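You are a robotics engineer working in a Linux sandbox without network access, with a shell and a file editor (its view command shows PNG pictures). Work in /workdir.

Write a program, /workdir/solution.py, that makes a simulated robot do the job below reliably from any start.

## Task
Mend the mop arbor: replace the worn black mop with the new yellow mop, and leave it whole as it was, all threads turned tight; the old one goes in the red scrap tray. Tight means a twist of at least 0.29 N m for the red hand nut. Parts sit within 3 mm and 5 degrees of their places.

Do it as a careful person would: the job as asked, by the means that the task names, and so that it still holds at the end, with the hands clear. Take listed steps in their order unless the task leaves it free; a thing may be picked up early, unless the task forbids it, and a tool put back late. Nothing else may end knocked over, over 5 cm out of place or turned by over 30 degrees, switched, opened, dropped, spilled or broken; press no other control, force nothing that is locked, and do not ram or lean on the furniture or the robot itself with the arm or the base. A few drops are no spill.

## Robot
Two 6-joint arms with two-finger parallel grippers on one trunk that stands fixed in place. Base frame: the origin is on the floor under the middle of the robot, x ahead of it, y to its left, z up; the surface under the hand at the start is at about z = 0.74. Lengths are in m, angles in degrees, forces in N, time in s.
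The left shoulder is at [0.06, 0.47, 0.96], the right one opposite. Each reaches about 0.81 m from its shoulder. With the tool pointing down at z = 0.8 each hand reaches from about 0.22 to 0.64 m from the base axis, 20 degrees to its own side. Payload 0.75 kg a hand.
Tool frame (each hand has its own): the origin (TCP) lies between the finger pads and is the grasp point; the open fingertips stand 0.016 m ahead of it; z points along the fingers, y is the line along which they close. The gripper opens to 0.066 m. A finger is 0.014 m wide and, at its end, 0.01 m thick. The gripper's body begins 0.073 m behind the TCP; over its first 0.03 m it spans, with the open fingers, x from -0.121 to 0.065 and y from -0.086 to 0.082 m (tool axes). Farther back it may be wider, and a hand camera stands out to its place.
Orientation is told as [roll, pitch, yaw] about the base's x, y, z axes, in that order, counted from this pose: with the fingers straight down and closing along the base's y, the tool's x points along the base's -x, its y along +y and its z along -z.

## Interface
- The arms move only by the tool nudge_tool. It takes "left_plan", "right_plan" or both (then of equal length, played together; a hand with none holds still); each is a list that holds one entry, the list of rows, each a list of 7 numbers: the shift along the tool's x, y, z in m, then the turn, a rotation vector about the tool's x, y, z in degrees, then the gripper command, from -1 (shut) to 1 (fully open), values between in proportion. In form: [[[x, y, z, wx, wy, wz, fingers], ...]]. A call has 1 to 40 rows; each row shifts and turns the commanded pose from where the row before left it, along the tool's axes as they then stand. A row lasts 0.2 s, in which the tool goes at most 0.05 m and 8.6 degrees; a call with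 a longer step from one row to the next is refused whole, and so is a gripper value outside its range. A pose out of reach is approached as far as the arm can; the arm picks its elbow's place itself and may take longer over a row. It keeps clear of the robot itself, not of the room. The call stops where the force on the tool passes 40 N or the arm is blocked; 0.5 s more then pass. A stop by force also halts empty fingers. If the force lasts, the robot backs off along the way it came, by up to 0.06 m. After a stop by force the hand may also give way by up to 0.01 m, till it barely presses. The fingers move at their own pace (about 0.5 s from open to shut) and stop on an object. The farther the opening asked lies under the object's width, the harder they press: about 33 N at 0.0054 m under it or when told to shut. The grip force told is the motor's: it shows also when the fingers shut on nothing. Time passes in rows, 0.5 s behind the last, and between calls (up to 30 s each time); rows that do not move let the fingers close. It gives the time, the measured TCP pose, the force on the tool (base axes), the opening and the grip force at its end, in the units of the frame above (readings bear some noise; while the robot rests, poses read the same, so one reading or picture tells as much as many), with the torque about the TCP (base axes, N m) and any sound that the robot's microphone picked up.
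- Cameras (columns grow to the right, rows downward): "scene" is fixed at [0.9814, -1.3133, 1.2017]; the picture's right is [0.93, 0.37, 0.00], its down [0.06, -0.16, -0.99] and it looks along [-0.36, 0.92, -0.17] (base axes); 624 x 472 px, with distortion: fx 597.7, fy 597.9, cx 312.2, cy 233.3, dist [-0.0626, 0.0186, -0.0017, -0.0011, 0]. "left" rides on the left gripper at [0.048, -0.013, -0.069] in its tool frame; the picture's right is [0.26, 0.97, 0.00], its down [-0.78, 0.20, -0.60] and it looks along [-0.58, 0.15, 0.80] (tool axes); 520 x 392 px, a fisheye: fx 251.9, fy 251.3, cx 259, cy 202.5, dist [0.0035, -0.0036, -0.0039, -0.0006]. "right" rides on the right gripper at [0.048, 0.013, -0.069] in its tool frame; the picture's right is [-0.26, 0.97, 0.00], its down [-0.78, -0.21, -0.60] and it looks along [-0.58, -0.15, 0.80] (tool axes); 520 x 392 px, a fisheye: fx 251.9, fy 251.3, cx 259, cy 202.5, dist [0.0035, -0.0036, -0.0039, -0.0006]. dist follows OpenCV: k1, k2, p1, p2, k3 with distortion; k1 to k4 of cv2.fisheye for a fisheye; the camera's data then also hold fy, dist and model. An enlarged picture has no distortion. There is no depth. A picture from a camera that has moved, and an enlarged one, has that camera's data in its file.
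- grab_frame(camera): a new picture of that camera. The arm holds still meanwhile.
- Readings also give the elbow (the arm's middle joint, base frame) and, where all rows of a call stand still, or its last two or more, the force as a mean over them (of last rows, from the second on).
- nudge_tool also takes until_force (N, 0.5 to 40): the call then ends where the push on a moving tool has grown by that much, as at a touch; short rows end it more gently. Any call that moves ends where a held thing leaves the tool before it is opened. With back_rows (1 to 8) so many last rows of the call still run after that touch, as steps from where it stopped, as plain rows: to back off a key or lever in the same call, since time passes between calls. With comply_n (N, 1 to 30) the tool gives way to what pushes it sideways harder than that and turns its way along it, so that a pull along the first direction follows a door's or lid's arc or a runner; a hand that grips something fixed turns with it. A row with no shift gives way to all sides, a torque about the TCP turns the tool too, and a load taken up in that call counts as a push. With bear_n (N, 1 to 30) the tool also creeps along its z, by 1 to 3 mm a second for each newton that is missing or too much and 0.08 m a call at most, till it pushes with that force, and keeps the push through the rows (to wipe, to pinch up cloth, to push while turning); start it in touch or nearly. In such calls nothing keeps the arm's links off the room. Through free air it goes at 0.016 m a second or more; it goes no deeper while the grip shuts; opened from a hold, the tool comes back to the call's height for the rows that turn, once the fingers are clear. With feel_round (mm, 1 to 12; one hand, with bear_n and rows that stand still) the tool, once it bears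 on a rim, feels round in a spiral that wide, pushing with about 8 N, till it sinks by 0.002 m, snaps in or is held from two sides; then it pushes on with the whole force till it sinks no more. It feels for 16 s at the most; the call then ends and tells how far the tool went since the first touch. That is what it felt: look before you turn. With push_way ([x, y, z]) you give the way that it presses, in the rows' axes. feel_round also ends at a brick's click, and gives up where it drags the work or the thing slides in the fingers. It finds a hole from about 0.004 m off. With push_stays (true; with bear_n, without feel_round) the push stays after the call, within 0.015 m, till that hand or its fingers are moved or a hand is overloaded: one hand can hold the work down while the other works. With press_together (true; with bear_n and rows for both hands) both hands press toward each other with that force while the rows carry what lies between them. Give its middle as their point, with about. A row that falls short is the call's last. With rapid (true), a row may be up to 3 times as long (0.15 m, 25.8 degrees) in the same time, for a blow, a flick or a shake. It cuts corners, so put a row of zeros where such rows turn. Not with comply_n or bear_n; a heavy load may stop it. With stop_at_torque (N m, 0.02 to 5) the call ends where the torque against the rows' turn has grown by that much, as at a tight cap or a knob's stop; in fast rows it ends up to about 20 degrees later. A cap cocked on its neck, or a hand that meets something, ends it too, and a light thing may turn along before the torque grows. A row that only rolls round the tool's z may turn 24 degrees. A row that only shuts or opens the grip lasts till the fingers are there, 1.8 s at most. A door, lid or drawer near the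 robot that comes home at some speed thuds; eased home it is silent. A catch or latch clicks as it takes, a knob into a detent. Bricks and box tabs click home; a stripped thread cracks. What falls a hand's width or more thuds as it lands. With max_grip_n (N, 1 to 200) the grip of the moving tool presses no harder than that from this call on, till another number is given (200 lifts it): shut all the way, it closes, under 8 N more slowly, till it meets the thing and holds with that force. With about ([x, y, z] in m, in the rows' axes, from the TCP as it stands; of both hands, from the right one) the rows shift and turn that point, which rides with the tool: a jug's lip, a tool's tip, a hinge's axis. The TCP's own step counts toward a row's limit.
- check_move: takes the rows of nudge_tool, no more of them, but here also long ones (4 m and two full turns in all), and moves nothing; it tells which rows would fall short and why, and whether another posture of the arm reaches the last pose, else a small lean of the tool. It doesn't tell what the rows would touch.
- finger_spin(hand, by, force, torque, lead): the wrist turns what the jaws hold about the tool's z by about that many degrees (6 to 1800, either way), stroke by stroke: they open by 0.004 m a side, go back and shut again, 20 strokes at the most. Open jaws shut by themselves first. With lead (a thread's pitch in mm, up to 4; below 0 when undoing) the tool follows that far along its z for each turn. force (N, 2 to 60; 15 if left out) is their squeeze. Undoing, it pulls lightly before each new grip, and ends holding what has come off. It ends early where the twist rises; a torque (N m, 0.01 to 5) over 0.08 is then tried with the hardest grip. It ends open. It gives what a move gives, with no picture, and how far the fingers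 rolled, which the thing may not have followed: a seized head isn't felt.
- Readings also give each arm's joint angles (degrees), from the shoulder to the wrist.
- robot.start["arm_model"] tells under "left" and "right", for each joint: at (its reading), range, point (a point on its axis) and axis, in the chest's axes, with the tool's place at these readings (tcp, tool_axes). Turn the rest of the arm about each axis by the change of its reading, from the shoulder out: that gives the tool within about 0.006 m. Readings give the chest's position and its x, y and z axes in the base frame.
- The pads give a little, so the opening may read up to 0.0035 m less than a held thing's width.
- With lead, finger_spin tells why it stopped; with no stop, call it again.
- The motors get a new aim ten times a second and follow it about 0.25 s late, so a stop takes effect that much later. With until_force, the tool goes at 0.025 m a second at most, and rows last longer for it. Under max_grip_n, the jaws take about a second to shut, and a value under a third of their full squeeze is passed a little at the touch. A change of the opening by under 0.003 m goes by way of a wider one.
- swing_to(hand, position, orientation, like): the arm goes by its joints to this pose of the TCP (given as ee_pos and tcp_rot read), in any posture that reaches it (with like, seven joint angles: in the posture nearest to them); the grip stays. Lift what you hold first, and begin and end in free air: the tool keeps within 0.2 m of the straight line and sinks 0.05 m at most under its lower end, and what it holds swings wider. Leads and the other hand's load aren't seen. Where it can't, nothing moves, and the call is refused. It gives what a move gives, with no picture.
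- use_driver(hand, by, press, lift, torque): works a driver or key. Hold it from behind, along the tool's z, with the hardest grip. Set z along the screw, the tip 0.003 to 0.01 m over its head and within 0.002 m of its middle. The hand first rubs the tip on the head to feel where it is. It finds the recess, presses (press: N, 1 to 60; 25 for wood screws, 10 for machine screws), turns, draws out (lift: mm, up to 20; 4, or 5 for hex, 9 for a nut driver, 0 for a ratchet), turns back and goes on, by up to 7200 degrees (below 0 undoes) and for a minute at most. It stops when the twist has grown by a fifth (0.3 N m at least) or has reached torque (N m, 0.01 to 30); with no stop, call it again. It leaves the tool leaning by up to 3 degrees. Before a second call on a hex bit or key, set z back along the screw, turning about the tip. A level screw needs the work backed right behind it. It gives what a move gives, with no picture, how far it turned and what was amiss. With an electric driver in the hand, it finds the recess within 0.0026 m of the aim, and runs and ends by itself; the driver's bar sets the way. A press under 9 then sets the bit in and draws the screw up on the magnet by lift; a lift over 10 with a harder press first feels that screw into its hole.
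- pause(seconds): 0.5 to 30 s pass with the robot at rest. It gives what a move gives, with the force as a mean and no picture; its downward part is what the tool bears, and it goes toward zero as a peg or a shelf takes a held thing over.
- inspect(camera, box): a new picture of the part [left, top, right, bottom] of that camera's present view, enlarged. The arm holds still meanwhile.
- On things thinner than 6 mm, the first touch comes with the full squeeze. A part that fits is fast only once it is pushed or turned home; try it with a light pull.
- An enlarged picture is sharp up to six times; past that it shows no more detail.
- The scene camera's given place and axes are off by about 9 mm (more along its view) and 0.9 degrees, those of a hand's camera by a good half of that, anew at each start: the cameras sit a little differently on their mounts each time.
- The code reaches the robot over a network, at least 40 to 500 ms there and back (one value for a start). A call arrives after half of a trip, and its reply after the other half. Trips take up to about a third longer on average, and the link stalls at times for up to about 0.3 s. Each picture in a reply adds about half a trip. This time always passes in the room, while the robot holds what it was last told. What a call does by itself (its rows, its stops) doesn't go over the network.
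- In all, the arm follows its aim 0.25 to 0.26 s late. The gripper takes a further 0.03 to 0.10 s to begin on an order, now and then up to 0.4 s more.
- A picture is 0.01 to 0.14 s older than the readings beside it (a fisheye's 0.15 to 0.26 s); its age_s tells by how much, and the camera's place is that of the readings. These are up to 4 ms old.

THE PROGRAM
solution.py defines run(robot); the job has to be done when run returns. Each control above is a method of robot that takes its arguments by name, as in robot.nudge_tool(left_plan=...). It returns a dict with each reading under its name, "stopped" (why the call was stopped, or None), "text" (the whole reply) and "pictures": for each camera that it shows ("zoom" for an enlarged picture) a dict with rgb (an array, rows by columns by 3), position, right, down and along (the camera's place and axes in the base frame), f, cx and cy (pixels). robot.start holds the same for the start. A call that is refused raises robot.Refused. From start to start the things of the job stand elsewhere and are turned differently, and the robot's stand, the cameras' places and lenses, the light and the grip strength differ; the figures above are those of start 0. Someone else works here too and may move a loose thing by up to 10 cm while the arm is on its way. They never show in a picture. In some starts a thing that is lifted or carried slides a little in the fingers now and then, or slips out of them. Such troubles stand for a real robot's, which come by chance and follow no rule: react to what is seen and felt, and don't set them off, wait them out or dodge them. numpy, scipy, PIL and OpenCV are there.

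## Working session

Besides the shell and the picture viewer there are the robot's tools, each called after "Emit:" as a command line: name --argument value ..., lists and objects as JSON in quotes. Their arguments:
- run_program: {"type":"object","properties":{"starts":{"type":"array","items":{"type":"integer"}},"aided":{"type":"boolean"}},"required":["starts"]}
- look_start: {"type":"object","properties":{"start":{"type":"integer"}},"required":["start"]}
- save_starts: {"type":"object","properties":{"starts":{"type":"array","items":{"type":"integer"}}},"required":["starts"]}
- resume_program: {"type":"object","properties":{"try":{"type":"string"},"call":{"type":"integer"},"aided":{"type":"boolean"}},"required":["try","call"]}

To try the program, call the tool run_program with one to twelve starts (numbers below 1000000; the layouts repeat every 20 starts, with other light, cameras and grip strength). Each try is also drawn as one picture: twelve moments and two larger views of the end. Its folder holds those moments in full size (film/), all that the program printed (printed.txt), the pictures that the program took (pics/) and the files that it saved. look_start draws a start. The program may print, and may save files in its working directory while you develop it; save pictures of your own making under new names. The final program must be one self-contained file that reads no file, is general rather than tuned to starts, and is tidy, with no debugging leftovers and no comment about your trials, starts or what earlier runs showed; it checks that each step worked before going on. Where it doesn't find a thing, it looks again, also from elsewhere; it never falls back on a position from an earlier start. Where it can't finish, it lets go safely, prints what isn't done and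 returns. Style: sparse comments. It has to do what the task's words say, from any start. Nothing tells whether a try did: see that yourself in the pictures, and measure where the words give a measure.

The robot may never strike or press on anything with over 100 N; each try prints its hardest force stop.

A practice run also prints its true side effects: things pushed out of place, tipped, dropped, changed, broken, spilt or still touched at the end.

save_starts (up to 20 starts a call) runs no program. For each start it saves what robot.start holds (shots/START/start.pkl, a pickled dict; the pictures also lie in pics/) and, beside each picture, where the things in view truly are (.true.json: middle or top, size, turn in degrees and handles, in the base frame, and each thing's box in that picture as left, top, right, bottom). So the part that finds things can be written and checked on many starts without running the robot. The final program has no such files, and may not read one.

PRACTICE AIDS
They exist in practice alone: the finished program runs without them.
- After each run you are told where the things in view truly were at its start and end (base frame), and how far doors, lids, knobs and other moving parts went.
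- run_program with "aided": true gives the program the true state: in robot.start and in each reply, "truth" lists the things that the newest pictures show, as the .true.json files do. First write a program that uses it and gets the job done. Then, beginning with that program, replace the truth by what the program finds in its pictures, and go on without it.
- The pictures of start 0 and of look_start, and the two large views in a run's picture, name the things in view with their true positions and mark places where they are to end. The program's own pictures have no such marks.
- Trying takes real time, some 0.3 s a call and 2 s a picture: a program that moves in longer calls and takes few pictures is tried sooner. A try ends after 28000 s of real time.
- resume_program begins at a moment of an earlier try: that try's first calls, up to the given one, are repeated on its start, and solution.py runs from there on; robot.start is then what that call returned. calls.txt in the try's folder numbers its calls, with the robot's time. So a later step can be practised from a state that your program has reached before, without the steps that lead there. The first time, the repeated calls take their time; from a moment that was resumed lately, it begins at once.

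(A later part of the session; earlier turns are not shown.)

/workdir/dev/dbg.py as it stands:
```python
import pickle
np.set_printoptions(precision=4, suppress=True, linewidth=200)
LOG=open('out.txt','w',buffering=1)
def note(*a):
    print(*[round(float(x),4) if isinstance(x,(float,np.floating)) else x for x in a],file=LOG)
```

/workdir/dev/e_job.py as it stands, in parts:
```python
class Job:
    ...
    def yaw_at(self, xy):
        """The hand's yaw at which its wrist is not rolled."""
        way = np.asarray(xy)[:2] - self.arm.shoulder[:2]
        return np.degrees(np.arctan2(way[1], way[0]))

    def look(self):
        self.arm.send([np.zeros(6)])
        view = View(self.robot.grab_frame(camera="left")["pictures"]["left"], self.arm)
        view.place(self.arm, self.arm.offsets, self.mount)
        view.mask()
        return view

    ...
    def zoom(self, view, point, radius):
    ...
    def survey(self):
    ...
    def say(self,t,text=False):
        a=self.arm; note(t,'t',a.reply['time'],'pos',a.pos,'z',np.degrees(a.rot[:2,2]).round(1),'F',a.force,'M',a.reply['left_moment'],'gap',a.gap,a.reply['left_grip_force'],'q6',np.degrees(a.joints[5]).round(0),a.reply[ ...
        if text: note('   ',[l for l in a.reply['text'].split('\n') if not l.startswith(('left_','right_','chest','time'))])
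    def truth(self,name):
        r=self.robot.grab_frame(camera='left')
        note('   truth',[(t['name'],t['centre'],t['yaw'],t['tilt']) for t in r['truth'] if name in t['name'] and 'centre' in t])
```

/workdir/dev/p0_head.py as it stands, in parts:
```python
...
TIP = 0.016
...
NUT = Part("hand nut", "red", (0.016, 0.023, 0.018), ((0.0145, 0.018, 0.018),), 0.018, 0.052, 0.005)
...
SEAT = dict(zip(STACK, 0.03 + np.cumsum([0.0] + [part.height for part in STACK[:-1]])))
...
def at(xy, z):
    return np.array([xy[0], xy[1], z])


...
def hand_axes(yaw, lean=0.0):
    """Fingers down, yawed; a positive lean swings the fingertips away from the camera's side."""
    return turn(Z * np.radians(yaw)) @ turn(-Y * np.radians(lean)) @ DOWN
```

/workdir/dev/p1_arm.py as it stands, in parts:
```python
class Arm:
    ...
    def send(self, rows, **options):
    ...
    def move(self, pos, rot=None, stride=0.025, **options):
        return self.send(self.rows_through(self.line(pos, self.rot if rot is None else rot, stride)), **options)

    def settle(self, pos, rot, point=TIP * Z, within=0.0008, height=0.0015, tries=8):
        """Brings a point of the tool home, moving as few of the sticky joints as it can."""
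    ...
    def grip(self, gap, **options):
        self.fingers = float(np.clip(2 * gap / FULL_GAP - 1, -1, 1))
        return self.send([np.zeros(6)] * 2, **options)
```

```bash
cd /workdir/runs/011_start8 && cut -c1-200 out.txt | grep -v '^back\|^settled\|^open\|^unpulled\|joints allow'
```

```text
calibrated 16 16 0.1786 [-0.      0.6914  0.0547 -4.8645  0.1604 -0.6015] [ 6.8982  1.3353 -3.0059] [-0.189  -0.1521  0.0173] [0.354  0.1369 0.8794] [0.3052 0.3563 0.7374]
over t 43.2 pos [0.3541 0.1368 0.9304] z [ 0.2 -0.3] F [ 7.5 -9.  -1.4] M [0.09, 0.02, -0.06] gap 0.0659 0.0 q6 1.0 None
Fit(foot=array([0.3567, 0.1353, 0.8734]), up=array([-0.,  0.,  1.]), share=np.float64(0.9861111111111112), count=71)
down t 55.7 pos [0.357  0.1351 0.8964] z [ 0.6 -0.2] F [ 6.5 -8.   0. ] M [0.08, 0.04, -0.09] gap 0.0659 0.0 q6 -149.0 None
Fit(foot=array([0.3593, 0.1336, 0.8758]), up=array([-0., -0.,  1.]), share=np.float64(0.2916666666666667), count=21)
gripped t 58.1 pos [0.3574 0.1362 0.8959] z [ 0.8 -0.2] F [ 5.49 -6.94  0.39] M [0.43, -0.05, -0.07] gap 0.05 32.7 q6 -149.0 None
turned t 61.8 pos [0.3547 0.134  0.8968] z [ 0.8 -0.6] F [ 1.2 -3.5 -4.2] M [0.19, 0.26, -0.1] gap 0.05 33.1 q6 150.0 None
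   truth [('red hand nut', [0.347, 0.126, 0.892], -106.0, 0)]
pulled t 63.5 pos [0.3546 0.1342 0.8969] z [ 0.7 -0.5] F [ -0.78  -2.87 -16.35] M [-0.4, -0.4, -0.1] gap 0.05 32.8 q6 151.0 None
   truth [('red hand nut', [0.347, 0.126, 0.892], -106.0, 0)]
down t 71.2 pos [0.3596 0.134  0.8988] z [0.6 0. ] F [-7.1  8.3  0.1] M [-0.12, -0.03, -0.09] gap 0.0659 0.2 q6 -150.0 None
Fit(foot=array([0.3643, 0.1329, 0.8839]), up=array([ 0., -0.,  1.]), share=np.float64(0.2361111111111111), count=17)
gripped t 73.7 pos [0.3603 0.1346 0.8988] z [0.5 0.4] F [-6.32  8.45 -0.24] M [-0.45, -0.04, 0.04] gap 0.0504 32.8 q6 -150.0 None
turned t 77.5 pos [0.3549 0.1335 0.8995] z [-0.5  0.7] F [-5.4  8.7  2.9] M [-0.02, 0.84, -0.18] gap 0.0502 31.3 q6 150.0 None
   truth [('red hand nut', [0.347, 0.126, 0.893], -160.0, 0)]
pulled t 79.2 pos [0.3549 0.1336 0.8996] z [-0.6  0.8] F [-7.41  8.65 -9.14] M [-0.37, 0.07, -0.12] gap 0.0502 31.2 q6 150.0 None
   truth [('red hand nut', [0.347, 0.126, 0.893], -160.0, 0)]
down t 91.9 pos [0.364  0.1326 0.9081] z [-0.4  0.1] F [-3.   4.1 -0.5] M [-0.09, -0.01, 0.1] gap 0.0661 0.1 q6 -151.0 None
Fit(foot=array([0.3705, 0.1318, 0.8932]), up=array([ 0., -0.,  1.]), share=np.float64(0.3055555555555556), count=22)
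gripped t 94.9 pos [0.3646 0.1336 0.9079] z [-0.3  0.3] F [-2.6   4.27 -0.22] M [-0.05, -0.02, 0.02] gap 0.0499 32.5 q6 -151.0 None
turned t 98.5 pos [0.3563 0.1272 0.9082] z [-0.7  0. ] F [-3.1  1.3 -2.5] M [-0.06, 0.51, -0.14] gap 0.0495 32.5 q6 149.0 None
   truth [('red hand nut', [0.347, 0.126, 0.894], 81.0, 0)]
pulled t 100.3 pos [0.3562 0.1274 0.9083] z [-0.8  0.1] F [ -6.28   3.51 -15.85] M [-0.57, -0.19, -0.02] gap 0.0492 31.8 q6 149.0 None
   truth [('red hand nut', [0.347, 0.126, 0.895], 81.0, 0)]
down t 109.8 pos [0.3707 0.1322 0.9169] z [0.5 0.3] F [-5.2  6.9 -1.2] M [-0.03, 0.05, -0.08] gap 0.0659 0.0 q6 -150.0 None
Fit(foot=array([0.3707, 0.1319, 0.8945]), up=array([-0., -0.,  1.]), share=np.float64(0.4027777777777778), count=29)
gripped t 112.5 pos [0.3709 0.1317 0.9172] z [0.6 0.2] F [-4.99  6.38 -1.06] M [0.09, 0.02, -0.11] gap 0.0 25.9 q6 -150.0 None
turned t 116.2 pos [0.37   0.1317 0.9177] z [0.4 0.4] F [-4.7  4.9 -1.9] M [0.0, -0.07, -0.1] gap 0.0 25.9 q6 149.0 None
   truth [('red hand nut', [0.347, 0.126, 0.894], -45.0, 0)]
pulled t 117.8 pos [0.3695 0.1326 0.921 ] z [0.  0.8] F [-2.91  3.93 -3.6 ] M [-0.03, -0.09, -0.11] gap 0.0 25.9 q6 150.0 None
   truth [('red hand nut', [0.347, 0.126, 0.894], -45.0, 0)]
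down t 126.6 pos [0.3709 0.1319 0.9182] z [0.2 0.6] F [-1.6  2.1  1.8] M [-0.1, -0.03, -0.07] gap 0.0656 0.1 q6 -150.0 None
Fit(foot=array([0.3723, 0.1293, 0.8985]), up=array([0., 0., 1.]), share=np.float64(0.4444444444444444), count=32)
gripped t 129.4 pos [0.3708 0.1325 0.9163] z [0.  0.9] F [-0.03  0.06  1.56] M [-0.06, -0.01, -0.09] gap 0.0 25.6 q6 -150.0 None
turned t 133.0 pos [0.3704 0.1327 0.9162] z [-0.2  1. ] F [-0.7 -0.5  0.7] M [-0.02, 0.05, -0.12] gap 0.0 25.7 q6 150.0 None
   truth [('red hand nut', [0.347, 0.126, 0.894], -45.0, 0)]
pulled t 134.8 pos [0.3688 0.135  0.9178] z [-0.8  1.7] F [-3.95  4.19 -3.32] M [-0.09, -0.05, -0.09] gap 0.0 25.3 q6 150.0 None
   truth [('red hand nut', [0.347, 0.126, 0.894], -45.0, 0)]
down t 144.8 pos [0.3721 0.1296 0.9226] z [0.  0.7] F [-6.5  8.5 -1.2] M [-0.12, -0.11, -0.09] gap 0.0655 0.1 q6 -150.0 None
Fit(foot=array([0.3697, 0.1288, 0.8974]), up=array([-0.,  0.,  1.]), share=np.float64(0.4166666666666667), count=30)
gripped t 147.5 pos [0.3722 0.1291 0.923 ] z [0.1 0.6] F [-4.53  5.97 -1.56] M [0.06, -0.01, -0.13] gap 0.0 25.4 q6 -150.0 None
turned t 151.2 pos [0.3726 0.1276 0.9235] z [0.3 0.4] F [-1.4  1.3 -1.4] M [0.0, -0.04, -0.05] gap 0.0 24.8 q6 150.0 None
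   truth [('red hand nut', [0.347, 0.126, 0.894], -45.0, 0)]
pulled t 152.8 pos [0.3712 0.1287 0.9269] z [-0.2  1. ] F [-2.66  3.3  -4.09] M [-0.13, -0.02, -0.09] gap 0.0 25.2 q6 150.0 None
   truth [('red hand nut', [0.347, 0.126, 0.894], -45.0, 0)]
down t 163.8 pos [0.3691 0.129  0.9201] z [ 0.2 -0.5] F [ 6.8 -6.9 -0.5] M [0.01, 0.15, 0.11] gap 0.0655 0.0 q6 -151.0 None
Fit(foot=array([0.3687, 0.1284, 0.897 ]), up=array([-0., -0.,  1.]), share=np.float64(0.4305555555555556), count=31)
gripped t 166.5 pos [0.3677 0.1298 0.9203] z [-0.1 -0.3] F [ 3.27 -3.47 -1.68] M [-0.09, -0.02, 0.07] gap 0.0 24.9 q6 -151.0 None
turned t 170.3 pos [0.3673 0.1295 0.9209] z [-0.  -0.3] F [ 1.9 -0.1 -3.1] M [-0.1, -0.02, -0.08] gap 0.0 25.0 q6 149.0 None
   truth [('red hand nut', [0.347, 0.126, 0.894], -45.0, 0)]
pulled t 172.0 pos [0.3659 0.1306 0.9246] z [-0.4  0. ] F [ 0.38  0.24 -4.97] M [-0.03, -0.11, -0.11] gap 0.0 25.6 q6 149.0 None
   truth [('red hand nut', [0.347, 0.126, 0.894], -45.0, 0)]
down t 180.6 pos [0.3682 0.1286 0.9193] z [-0.1 -0.3] F [-2.3  1.1  1.6] M [0.07, -0.03, -0.11] gap 0.0652 0.1 q6 -150.0 None
Fit(foot=array([0.368 , 0.1292, 0.8955]), up=array([-0., -0.,  1.]), share=np.float64(0.4722222222222222), count=34)
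gripped t 183.4 pos [0.369  0.1295 0.9191] z [ 0.  -0.2] F [-1.86  1.79  1.37] M [-0.11, -0.05, -0.07] gap 0.0001 24.6 q6 -150.0 None
turned t 187.1 pos [0.3688 0.1299 0.9179] z [-0.1 -0. ] F [ 0.9 -0.9  0.1] M [-0.01, 0.07, -0.07] gap 0.0001 24.8 q6 149.0 None
   truth [('red hand nut', [0.347, 0.126, 0.894], -45.0, 0)]
pulled t 188.8 pos [0.367  0.1324 0.9185] z [-0.8  0.6] F [-3.35  3.41 -3.75] M [-0.11, -0.08, -0.08] gap 0.0001 24.6 q6 150.0 None
   truth [('red hand nut', [0.347, 0.126, 0.894], -45.0, 0)]
down t 197.5 pos [0.3685 0.1291 0.9184] z [-0.1 -0. ] F [-0.6  1.2  1.7] M [0.12, 0.02, -0.1] gap 0.0655 0.0 q6 -150.0 None
Fit(foot=array([0.3681, 0.1286, 0.8954]), up=array([-0., -0.,  1.]), share=np.float64(0.5138888888888888), count=37)
gripped t 200.2 pos [0.3678 0.1283 0.9182] z [-0.2 -0.2] F [-0.85  0.88  0.74] M [0.1, -0.01, 0.0] gap 0.0 22.9 q6 -150.0 None
turned t 203.9 pos [0.3672 0.1287 0.9182] z [-0.3 -0.1] F [-2.   2.  -0.2] M [0.02, -0.07, -0.07] gap 0.0 22.8 q6 149.0 None
   truth [('red hand nut', [0.347, 0.126, 0.894], -45.0, 0)]
pulled t 205.6 pos [0.3654 0.1303 0.9197] z [-0.9  0.5] F [-2.93  3.67 -3.8 ] M [-0.06, -0.13, -0.05] gap 0.0 23.2 q6 149.0 None
   truth [('red hand nut', [0.347, 0.126, 0.894], -45.0, 0)]
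down t 218.5 pos [0.3682 0.1286 0.9171] z [-0.1 -0.2] F [ 3.4 -2.5  1.8] M [0.07, 0.05, -0.13] gap 0.0658 0.1 q6 -150.0 None
Fit(foot=array([0.3687, 0.1288, 0.896 ]), up=array([-0., -0.,  1.]), share=np.float64(0.4305555555555556), count=31)
gripped t 221.2 pos [0.3668 0.1291 0.9169] z [-0.3  0.1] F [ 0.92 -0.13 -0.01] M [-0.13, -0.02, 0.06] gap 0.0 26.2 q6 -150.0 None
turned t 224.9 pos [0.3657 0.1294 0.9171] z [-0.5  0.3] F [-2.4  4.8 -2.4] M [-0.05, -0.04, -0.09] gap 0.0 25.6 q6 149.0 None
   truth [('red hand nut', [0.347, 0.126, 0.894], -45.0, 0)]
pulled t 226.6 pos [0.3646 0.1307 0.9194] z [-0.9  0.8] F [-2.35  3.27 -4.15] M [-0.1, -0.1, -0.08] gap 0.0 25.5 q6 150.0 None
   truth [('red hand nut', [0.347, 0.126, 0.894], -45.0, 0)]
   truth [('red hand nut', [0.347, 0.126, 0.894], -45.0, 0)]
```

```bash
cd /workdir/runs/011_start8/pics && ls *left*.png | sed -n '11,20p' | tr '\n' ' '; python3 - <<'E'
import cv2,glob,numpy as np
fs=sorted(glob.glob('*left.png'))[11:19]
ims=[cv2.resize(cv2.imread(f)[60:300,140:380],None,fx=1.7,fy=1.7,interpolation=cv2.INTER_CUBIC) for f in fs]
cv2.imwrite('/tmp/m.png',np.vstack([np.hstack(ims[:4]),np.hstack(ims[4:])]))
E
```

```text
037_left.png 041_left.png 054_left.png 058_left.png 060_left.png 067_left.png 071_left.png 073_left.png 086_left.png 090_left.png 
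```

View /tmp/m.png

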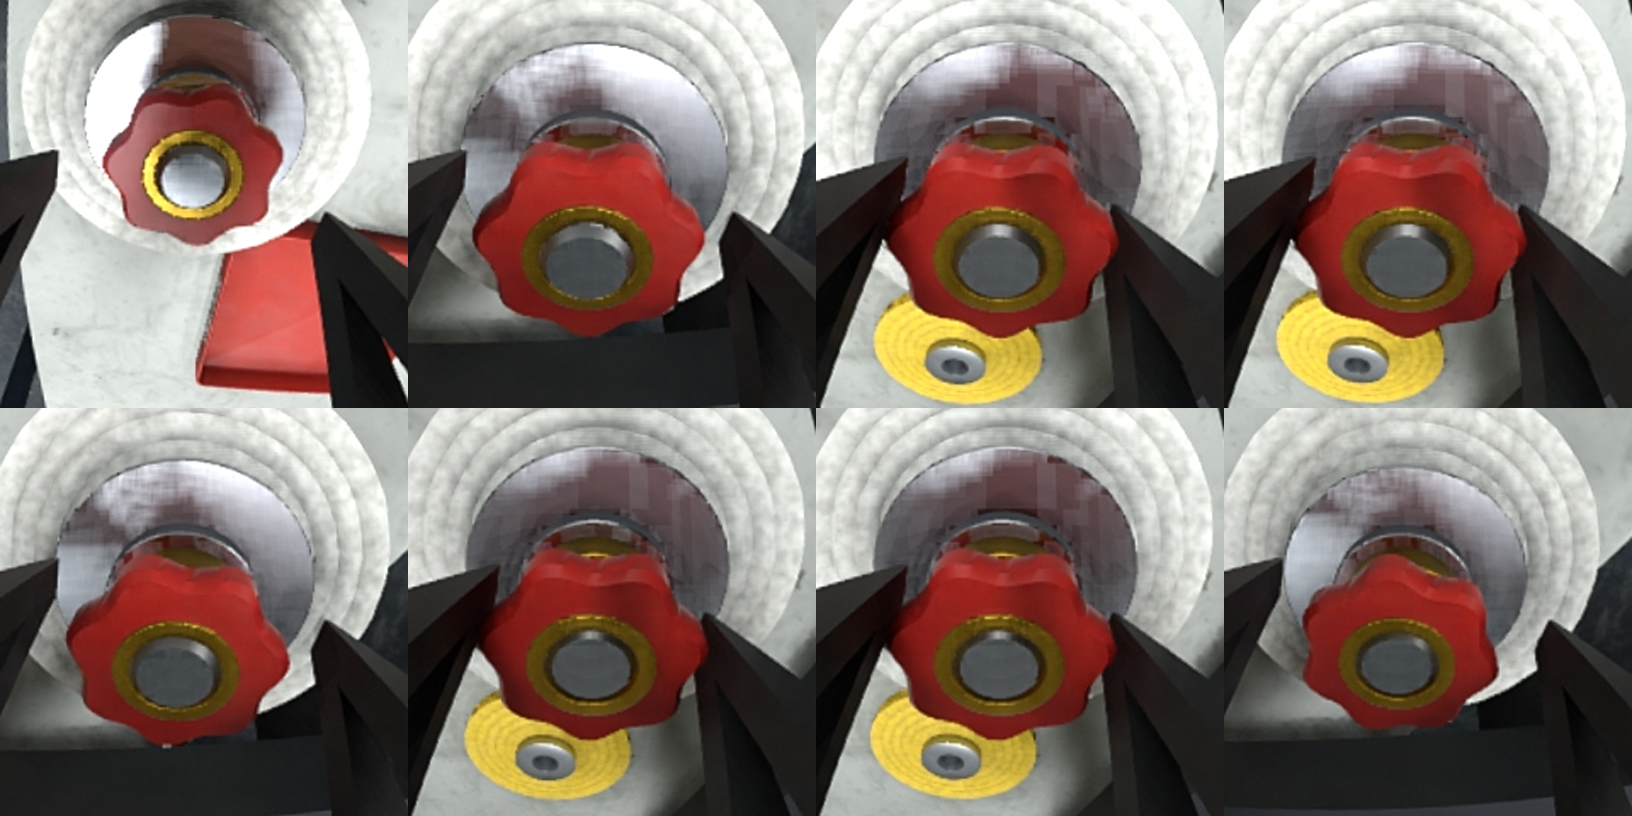

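```bash
cd /workdir/dev && cat > e6.py <<'E'

def run(robot):
    j=Job(robot); j.survey(); a=j.arm
    yaw=j.yaw_at(j.axis)
    R=hand_axes(yaw)
    def roll(deg,pitch=0.0,step=22,**o):
        n=int(np.ceil(abs(deg)/step)); return a.send([[0,0,pitch*deg/360/n,0,0,deg/n]]*n,**o)
    foot=at(j.axis,j.table+SEAT[NUT])
    for k in range(14):
        roll(np.degrees(a.joints[5])+150)
        R=hand_axes(yaw-150)
        P=foot+(0.005+TIP)*Z
        a.settle(P,R); j.say('down')
        a.grip(0,max_grip_n=200); j.say('gripped')
        roll(-300,0.0015); j.say('turned'); j.truth('nut')
        z0=a.pos[2]
        a.send([[0,0,-0.003,0,0,0]]*2+[[0]*6]*2); j.say('pulled')
        if a.pos[2]-z0>0.002:
            a.send([[0,0,-0.004,0,0,0]]*2+[[0]*6]*2); j.say('pulled more'); j.truth('nut')
            if a.pos[2]-z0>0.008: break
            a.send([[0,0,0.004,0,0,0]]*2)
        a.send([[0,0,0.003,0,0,0]]*2)
        a.grip(0.066)
        foot=foot+0.00125*Z
    for i in range(3):
        a.move(a.pos+0.008*Z); j.say('lift'); v=j.look(); j.zoom(v,a.pos+TIP*a.rot[:,2],0.045); j.truth('nut')
E
cat p0_head.py dbg.py p1_arm.py p2_view.py p3_cal.py e_job.py e6.py > ../solution.py
```

```text
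(no output)
```

Emit:
run_program --starts '[8]' --aided true

```text
start 8: the program ran to its end; ended at 232 s after 168 calls; force stops 0; side effects: arbor nut is still touched; picture: runs/012_start8/film.png
truly, at the start (base frame, m): brown arbor mop middle [0.347, 0.126, 0.781], turned -45.0 degrees; new yellow mop middle [0.304, 0.347, 0.751], turned 31.0 degrees; blue arbor mop middle [0.347, 0.126, 0.825], turned -45.0 degrees; white arbor mop middle [0.347, 0.126, 0.847], turned -45.0 degrees; steel clamp flange middle [0.347, 0.126, 0.864], turned -45.0 degrees; brass collar middle [0.347, 0.126, 0.876], turned -45.0 degrees; red hand nut middle [0.347, 0.126, 0.891], turned -45.0 degrees; worn black mop middle [0.347, 0.126, 0.803], turned -45.0 degrees; red scrap tray top [0.587, 0.084, 0.744], turned -45.0 degrees; red scrap tray middle [0.587, 0.084, 0.755], turned -45.0 degrees
truly, at the end (base frame, m): brown arbor mop middle [0.347, 0.126, 0.781], turned -45.0 degrees; new yellow mop middle [0.304, 0.347, 0.751], turned 31.0 degrees; blue arbor mop middle [0.347, 0.126, 0.825], turned -45.0 degrees; white arbor mop middle [0.347, 0.126, 0.847], turned -45.0 degrees; steel clamp flange middle [0.347, 0.126, 0.864], turned -45.0 degrees; brass collar middle [0.347, 0.126, 0.876], turned -45.0 degrees; red hand nut middle [0.346, 0.127, 0.935], turned -39.0 degrees; worn black mop middle [0.347, 0.126, 0.803], turned -45.0 degrees; red scrap tray top [0.587, 0.084, 0.744], turned -45.0 degrees; red scrap tray middle [0.587, 0.084, 0.755], turned -45.0 degrees
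```

```bash
cd /workdir/runs/012_start8 && cut -c1-200 out.txt | grep -v '^down\|^gripped'
```

```text
calibrated 16 16 0.184 [-0.      0.7613  0.1788 -4.8941  0.0017 -0.6193] [ 6.9334  1.5403 -2.4518] [-0.1723 -0.145   0.0057] [0.3542 0.1373 0.8776] [0.3054 0.3568 0.7356]
turned t 55.8 pos [0.3542 0.1368 0.8998] z [ 0.1 -0.1] F [ 5.3 -4.8 -1.7] M [0.25, 0.31, -0.14] gap 0.0501 33.1 q6 150.0 None
   truth [('red hand nut', [0.347, 0.126, 0.892], -106.0, 0)]
pulled t 57.5 pos [0.3541 0.1369 0.8999] z [-0.  -0.1] F [  2.79  -3.06 -10.59] M [-0.27, -0.14, -0.12] gap 0.0501 32.7 q6 151.0 None
turned t 69.6 pos [0.3541 0.1381 0.9009] z [-0.1  0.2] F [ 3.6 -4.8  0.6] M [0.09, -0.16, -0.15] gap 0.0509 32.6 q6 149.0 None
   truth [('red hand nut', [0.347, 0.126, 0.893], -166.0, 0)]
pulled t 71.3 pos [0.3539 0.1382 0.901 ] z [-0.1  0.2] F [-0.46 -1.65 -8.6 ] M [-0.22, -0.37, -0.1] gap 0.0509 32.6 q6 149.0 None
turned t 83.3 pos [0.3541 0.1376 0.9022] z [-0.  -0.1] F [ 3.3 -4.6 -1.3] M [0.07, -0.11, -0.13] gap 0.051 32.7 q6 149.0 None
   truth [('red hand nut', [0.347, 0.126, 0.895], 133.0, 0)]
pulled t 85.0 pos [0.3539 0.1378 0.9024] z [-0.1 -0.1] F [ -1.34  -0.33 -12.28] M [-0.3, -0.46, -0.02] gap 0.051 33.1 q6 150.0 None
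turned t 104.7 pos [0.3541 0.1381 0.9044] z [-0.1  0.1] F [ 2.  -4.6  0.7] M [0.32, -0.12, -0.15] gap 0.0501 32.9 q6 150.0 None
   truth [('red hand nut', [0.347, 0.126, 0.896], 73.0, 0)]
pulled t 106.4 pos [0.354  0.1382 0.9046] z [-0.1  0.1] F [ 2.77 -5.31 -5.33] M [-0.11, -0.6, -0.08] gap 0.0501 32.8 q6 151.0 None
turned t 126.0 pos [0.3545 0.1365 0.9058] z [ 0.1 -0.4] F [ 3.5 -5.5  0.1] M [0.03, 0.1, -0.09] gap 0.051 33.1 q6 149.0 None
   truth [('red hand nut', [0.347, 0.126, 0.897], 12.0, 1)]
pulled t 127.7 pos [0.3543 0.1367 0.9068] z [-0.  -0.4] F [ 0.79 -3.18 -5.49] M [-0.22, -0.22, -0.08] gap 0.051 32.4 q6 150.0 None
turned t 147.3 pos [0.3542 0.1372 0.9044] z [ 0.2 -0.7] F [-0.7 -2.  -0.9] M [-0.15, -0.05, -0.08] gap 0.0505 33.1 q6 150.0 None
   truth [('red hand nut', [0.347, 0.126, 0.897], -48.0, 1)]
pulled t 149.0 pos [0.3538 0.1373 0.9056] z [ 0.1 -0.6] F [-0.36 -1.21 -5.3 ] M [-0.26, -0.1, -0.02] gap 0.0505 33.0 q6 150.0 None
turned t 160.6 pos [0.3536 0.1383 0.9059] z [ 0.2 -0.2] F [1.4 0.6 0.4] M [-0.16, -0.02, -0.03] gap 0.0503 32.5 q6 149.0 None
   truth [('red hand nut', [0.346, 0.126, 0.898], -108.0, 1)]
pulled t 162.3 pos [0.3537 0.1387 0.9079] z [0.1 0. ] F [ 0.92  0.   -5.72] M [-0.22, -0.15, -0.09] gap 0.0503 32.7 q6 149.0 None
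pulled more t 163.8 pos [0.3535 0.1385 0.9122] z [-0.2  0.4] F [ 3.25 -2.72 -7.58] M [-0.24, -0.18, -0.08] gap 0.0503 32.6 q6 149.0 None
   truth [('red hand nut', [0.346, 0.126, 0.904], -108.0, 1)]
turned t 182.6 pos [0.3517 0.1507 0.9079] z [-1.2  1.6] F [-6.7 13.  11.1] M [-0.23, 0.18, -0.31] gap 0.047 31.9 q6 150.0 None
   truth [('red hand nut', [0.347, 0.125, 0.897], 69.0, 1)]
pulled t 184.3 pos [0.3514 0.151  0.908 ] z [-1.3  1.7] F [-7.17 14.16  1.64] M [-0.13, 0.21, -0.17] gap 0.047 32.0 q6 150.0 None
turned t 203.3 pos [0.3542 0.1378 0.9105] z [ 0.4 -0.6] F [-1.4  1.2 -0.4] M [-0.03, -0.08, -0.07] gap 0.0503 32.4 q6 149.0 None
   truth [('red hand nut', [0.347, 0.126, 0.898], 20.0, 1)]
pulled t 205.0 pos [0.3536 0.1382 0.9121] z [ 0.1 -0.5] F [-1.89  1.28 -3.65] M [-0.13, -0.19, -0.1] gap 0.0503 33.3 q6 150.0 None
turned t 221.2 pos [0.3538 0.1365 0.9099] z [ 0.6 -0.8] F [ 4.1 -3.9 -3.2] M [0.12, 0.04, -0.09] gap 0.0508 32.7 q6 150.0 None
   truth [('red hand nut', [0.346, 0.126, 0.898], -40.0, 1)]
pulled t 222.8 pos [0.3536 0.1371 0.9124] z [ 0.5 -0.6] F [ 2.61 -2.26 -7.27] M [-0.09, -0.19, -0.04] gap 0.0508 32.9 q6 151.0 None
pulled more t 224.3 pos [0.3537 0.1372 0.9204] z [ 0.5 -0.6] F [ 2.06 -1.89 -7.55] M [-0.14, -0.2, -0.11] gap 0.0508 32.9 q6 151.0 None
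   truth [('red hand nut', [0.346, 0.126, 0.908], -40.0, 1)]
lift t 225.4 pos [0.3535 0.1373 0.9309] z [ 0.  -0.2] F [ 0.2  0.9 -5.8] M [-0.05, -0.06, -0.1] gap 0.0508 32.3 q6 151.0 None
   truth [('red hand nut', [0.346, 0.127, 0.919], -39.0, 1)]
lift t 227.9 pos [0.3533 0.1376 0.9389] z [ 0.3 -0.5] F [ 0.7  0.5 -5.8] M [-0.05, -0.09, -0.01] gap 0.0508 33.0 q6 151.0 None
   truth [('red hand nut', [0.346, 0.127, 0.927], -39.0, 1)]
lift t 230.4 pos [0.3534 0.1376 0.9464] z [ 0.3 -0.5] F [-0.4 -0.3 -6.7] M [-0.05, -0.09, -0.04] gap 0.0508 32.8 q6 151.0 None
   truth [('red hand nut', [0.346, 0.127, 0.935], -39.0, 1)]
```

```bash
cd /workdir/runs/012_start8 && cut -c1-200 out.txt | grep  '^down\|^gripped'; sed -n '100,135p' calls.txt | tr '\n' ';'
```

```text
down t 50.9 pos [0.3549 0.1373 0.8986] z [-0.2 -0.1] F [ 4.5 -5.3  0.1] M [0.07, 0.03, -0.04] gap 0.0659 0.0 q6 -149.0 None
gripped t 52.1 pos [0.3547 0.1371 0.8986] z [-0.2 -0.1] F [ 5.2  -4.76  0.13] M [0.13, 0.1, 0.0] gap 0.0501 33.1 q6 -149.0 None
down t 64.2 pos [0.3537 0.1377 0.8999] z [-0.2 -0. ] F [ 1.8 -2.3 -1.1] M [-0.05, -0.07, 0.09] gap 0.0661 0.0 q6 -151.0 None
gripped t 66.0 pos [0.3535 0.1374 0.8999] z [-0.4 -0.1] F [-0.51 -1.58 -0.29] M [0.11, -0.11, 0.13] gap 0.0509 32.8 q6 -151.0 None
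down t 78.1 pos [0.3539 0.138  0.9012] z [-0.3 -0. ] F [ 1.2 -2.8 -2.2] M [0.11, 0.05, 0.07] gap 0.0656 0.0 q6 -150.0 None
gripped t 79.9 pos [0.354  0.1372 0.9013] z [-0.1 -0.2] F [ 0.25 -2.04  0.17] M [-0.01, -0.1, 0.1] gap 0.051 32.4 q6 -150.0 None
down t 99.5 pos [0.3543 0.1389 0.9032] z [-0.1  0.1] F [-1.5  2.2 -1.3] M [-0.08, -0.04, -0.06] gap 0.066 0.1 q6 -149.0 None
gripped t 101.2 pos [0.3534 0.1376 0.9034] z [-0.1 -0.1] F [-1.36  0.95 -0.32] M [-0.76, -0.14, -0.09] gap 0.0502 33.2 q6 -149.0 None
down t 120.8 pos [0.3555 0.1367 0.9048] z [ 0.2 -0.4] F [ 2.3 -3.4  1.6] M [0.13, 0.04, 0.11] gap 0.0657 0.0 q6 -150.0 None
gripped t 122.6 pos [0.3555 0.137  0.9048] z [ 0.2 -0.4] F [ 0.48 -1.23 -0.02] M [-0.27, -0.07, 0.02] gap 0.051 33.1 q6 -150.0 None
down t 142.1 pos [0.3548 0.1372 0.9039] z [ 0.3 -0.7] F [ 1.3 -4.3  1.3] M [0.11, 0.04, 0.03] gap 0.066 0.1 q6 -149.0 None
gripped t 143.9 pos [0.3552 0.1372 0.9038] z [ 0.4 -0.8] F [ 3.04 -4.72  1.31] M [0.2, 0.09, 0.1] gap 0.0505 32.9 q6 -150.0 None
down t 155.9 pos [0.3538 0.1375 0.9056] z [ 0.2 -0.4] F [ 4.8 -5.3  0.9] M [0.03, 0.09, 0.12] gap 0.066 0.0 q6 -151.0 None
gripped t 157.2 pos [0.3536 0.1376 0.9056] z [ 0.2 -0.3] F [ 4.11 -3.93  0.71] M [-0.14, -0.03, 0.03] gap 0.0503 33.0 q6 -151.0 None
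down t 177.4 pos [0.3536 0.1375 0.9069] z [ 0.3 -0.6] F [ 0.   1.5 -1.2] M [0.08, -0.01, -0.11] gap 0.066 0.0 q6 -149.0 None
gripped t 179.1 pos [0.3537 0.1376 0.9069] z [ 0.3 -0.6] F [ 0.29  1.43 -0.02] M [-0.01, 0.1, -0.09] gap 0.0512 33.3 q6 -149.0 None
down t 198.6 pos [0.3536 0.1375 0.9099] z [ 0.5 -0.7] F [-2.8  2.5 -1.2] M [-0.09, -0.05, 0.1] gap 0.0659 0.0 q6 -149.0 None
gripped t 199.8 pos [0.3538 0.1377 0.9099] z [ 0.6 -0.6] F [-3.57  3.05 -0.01] M [-0.14, -0.01, 0.04] gap 0.0503 32.5 q6 -150.0 None
down t 215.9 pos [0.3546 0.137  0.9093] z [ 0.6 -0.5] F [ 4.5 -3.2 -2.1] M [0.03, 0.09, -0.08] gap 0.0661 0.1 q6 -149.0 None
gripped t 217.7 pos [0.3547 0.137  0.9095] z [ 0.6 -0.5] F [ 2.25 -1.73 -0.38] M [0.0, -0.07, -0.02] gap 0.0508 33.0 q6 -149.0 None
100 149.0 s nudge_tool;101 150.1 s nudge_tool;102 151.3 s nudge_tool;103 154.8 s nudge_tool;104 155.9 s nudge_tool;105 157.2 s nudge_tool;106 160.6 s nudge_tool;107 160.8 s grab_frame;108 162.3 s nudge_tool;109 163.8 s nudge_tool;110 163.9 s grab_frame;111 165.1 s nudge_tool;112 166.1 s nudge_tool;113 167.4 s nudge_tool;114 170.8 s nudge_tool;115 172.0 s nudge_tool;116 173.0 s nudge_tool;117 174.1 s nudge_tool;118 175.2 s nudge_tool;119 176.3 s nudge_tool;120 177.4 s nudge_tool;121 179.1 s nudge_tool;122 182.6 s nudge_tool;123 182.8 s grab_frame;124 184.3 s nudge_tool;125 185.3 s nudge_tool;126 186.4 s nudge_tool;127 189.9 s nudge_tool;128 190.9 s nudge_tool;129 192.0 s nudge_tool;130 193.1 s nudge_tool;131 194.2 s nudge_tool;132 195.3 s nudge_tool;133 196.4 s nudge_tool;134 197.5 s nudge_tool;135 198.6 s nudge_tool;
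```

```bash
cd /workdir/runs/012_start8/pics && ls *left*.png *zoom*.png| tr '\n' ' '; python3 - <<'E'
import cv2,glob,numpy as np
fs=sorted(glob.glob('*left.png'))
fs=fs[17:23]+fs[-1:]
ims=[cv2.resize(cv2.imread(f)[60:300,140:380],(400,400),interpolation=cv2.INTER_CUBIC) for f in fs]+[cv2.resize(cv2.imread(sorted(glob.glob('*zoom.png'))[-1]),(400,400))]
cv2.imwrite('/tmp/m.png',np.vstack([np.hstack(ims[:4]),np.hstack(ims[4:])])); print(fs)
E
```

```text
000_left.png 004_left.png 008_left.png 011_left.png 015_left.png 018_left.png 022_left.png 026_left.png 030_left.png 033_left.png 037_left.png 046_left.png 057_left.png 067_left.png 085_left.png 103_left.png 120_left.png 130_left.png 133_left.png 148_left.png 165_left.png 179_left.png 182_left.png 185_left.png 186_zoom.png 187_left.png 190_left.png 191_zoom.png 192_left.png 196_left.png 197_zoom.png 198_left.png ['130_left.png', '133_left.png', '148_left.png', '165_left.png', '179_left.png', '182_left.png', '198_left.png']
```

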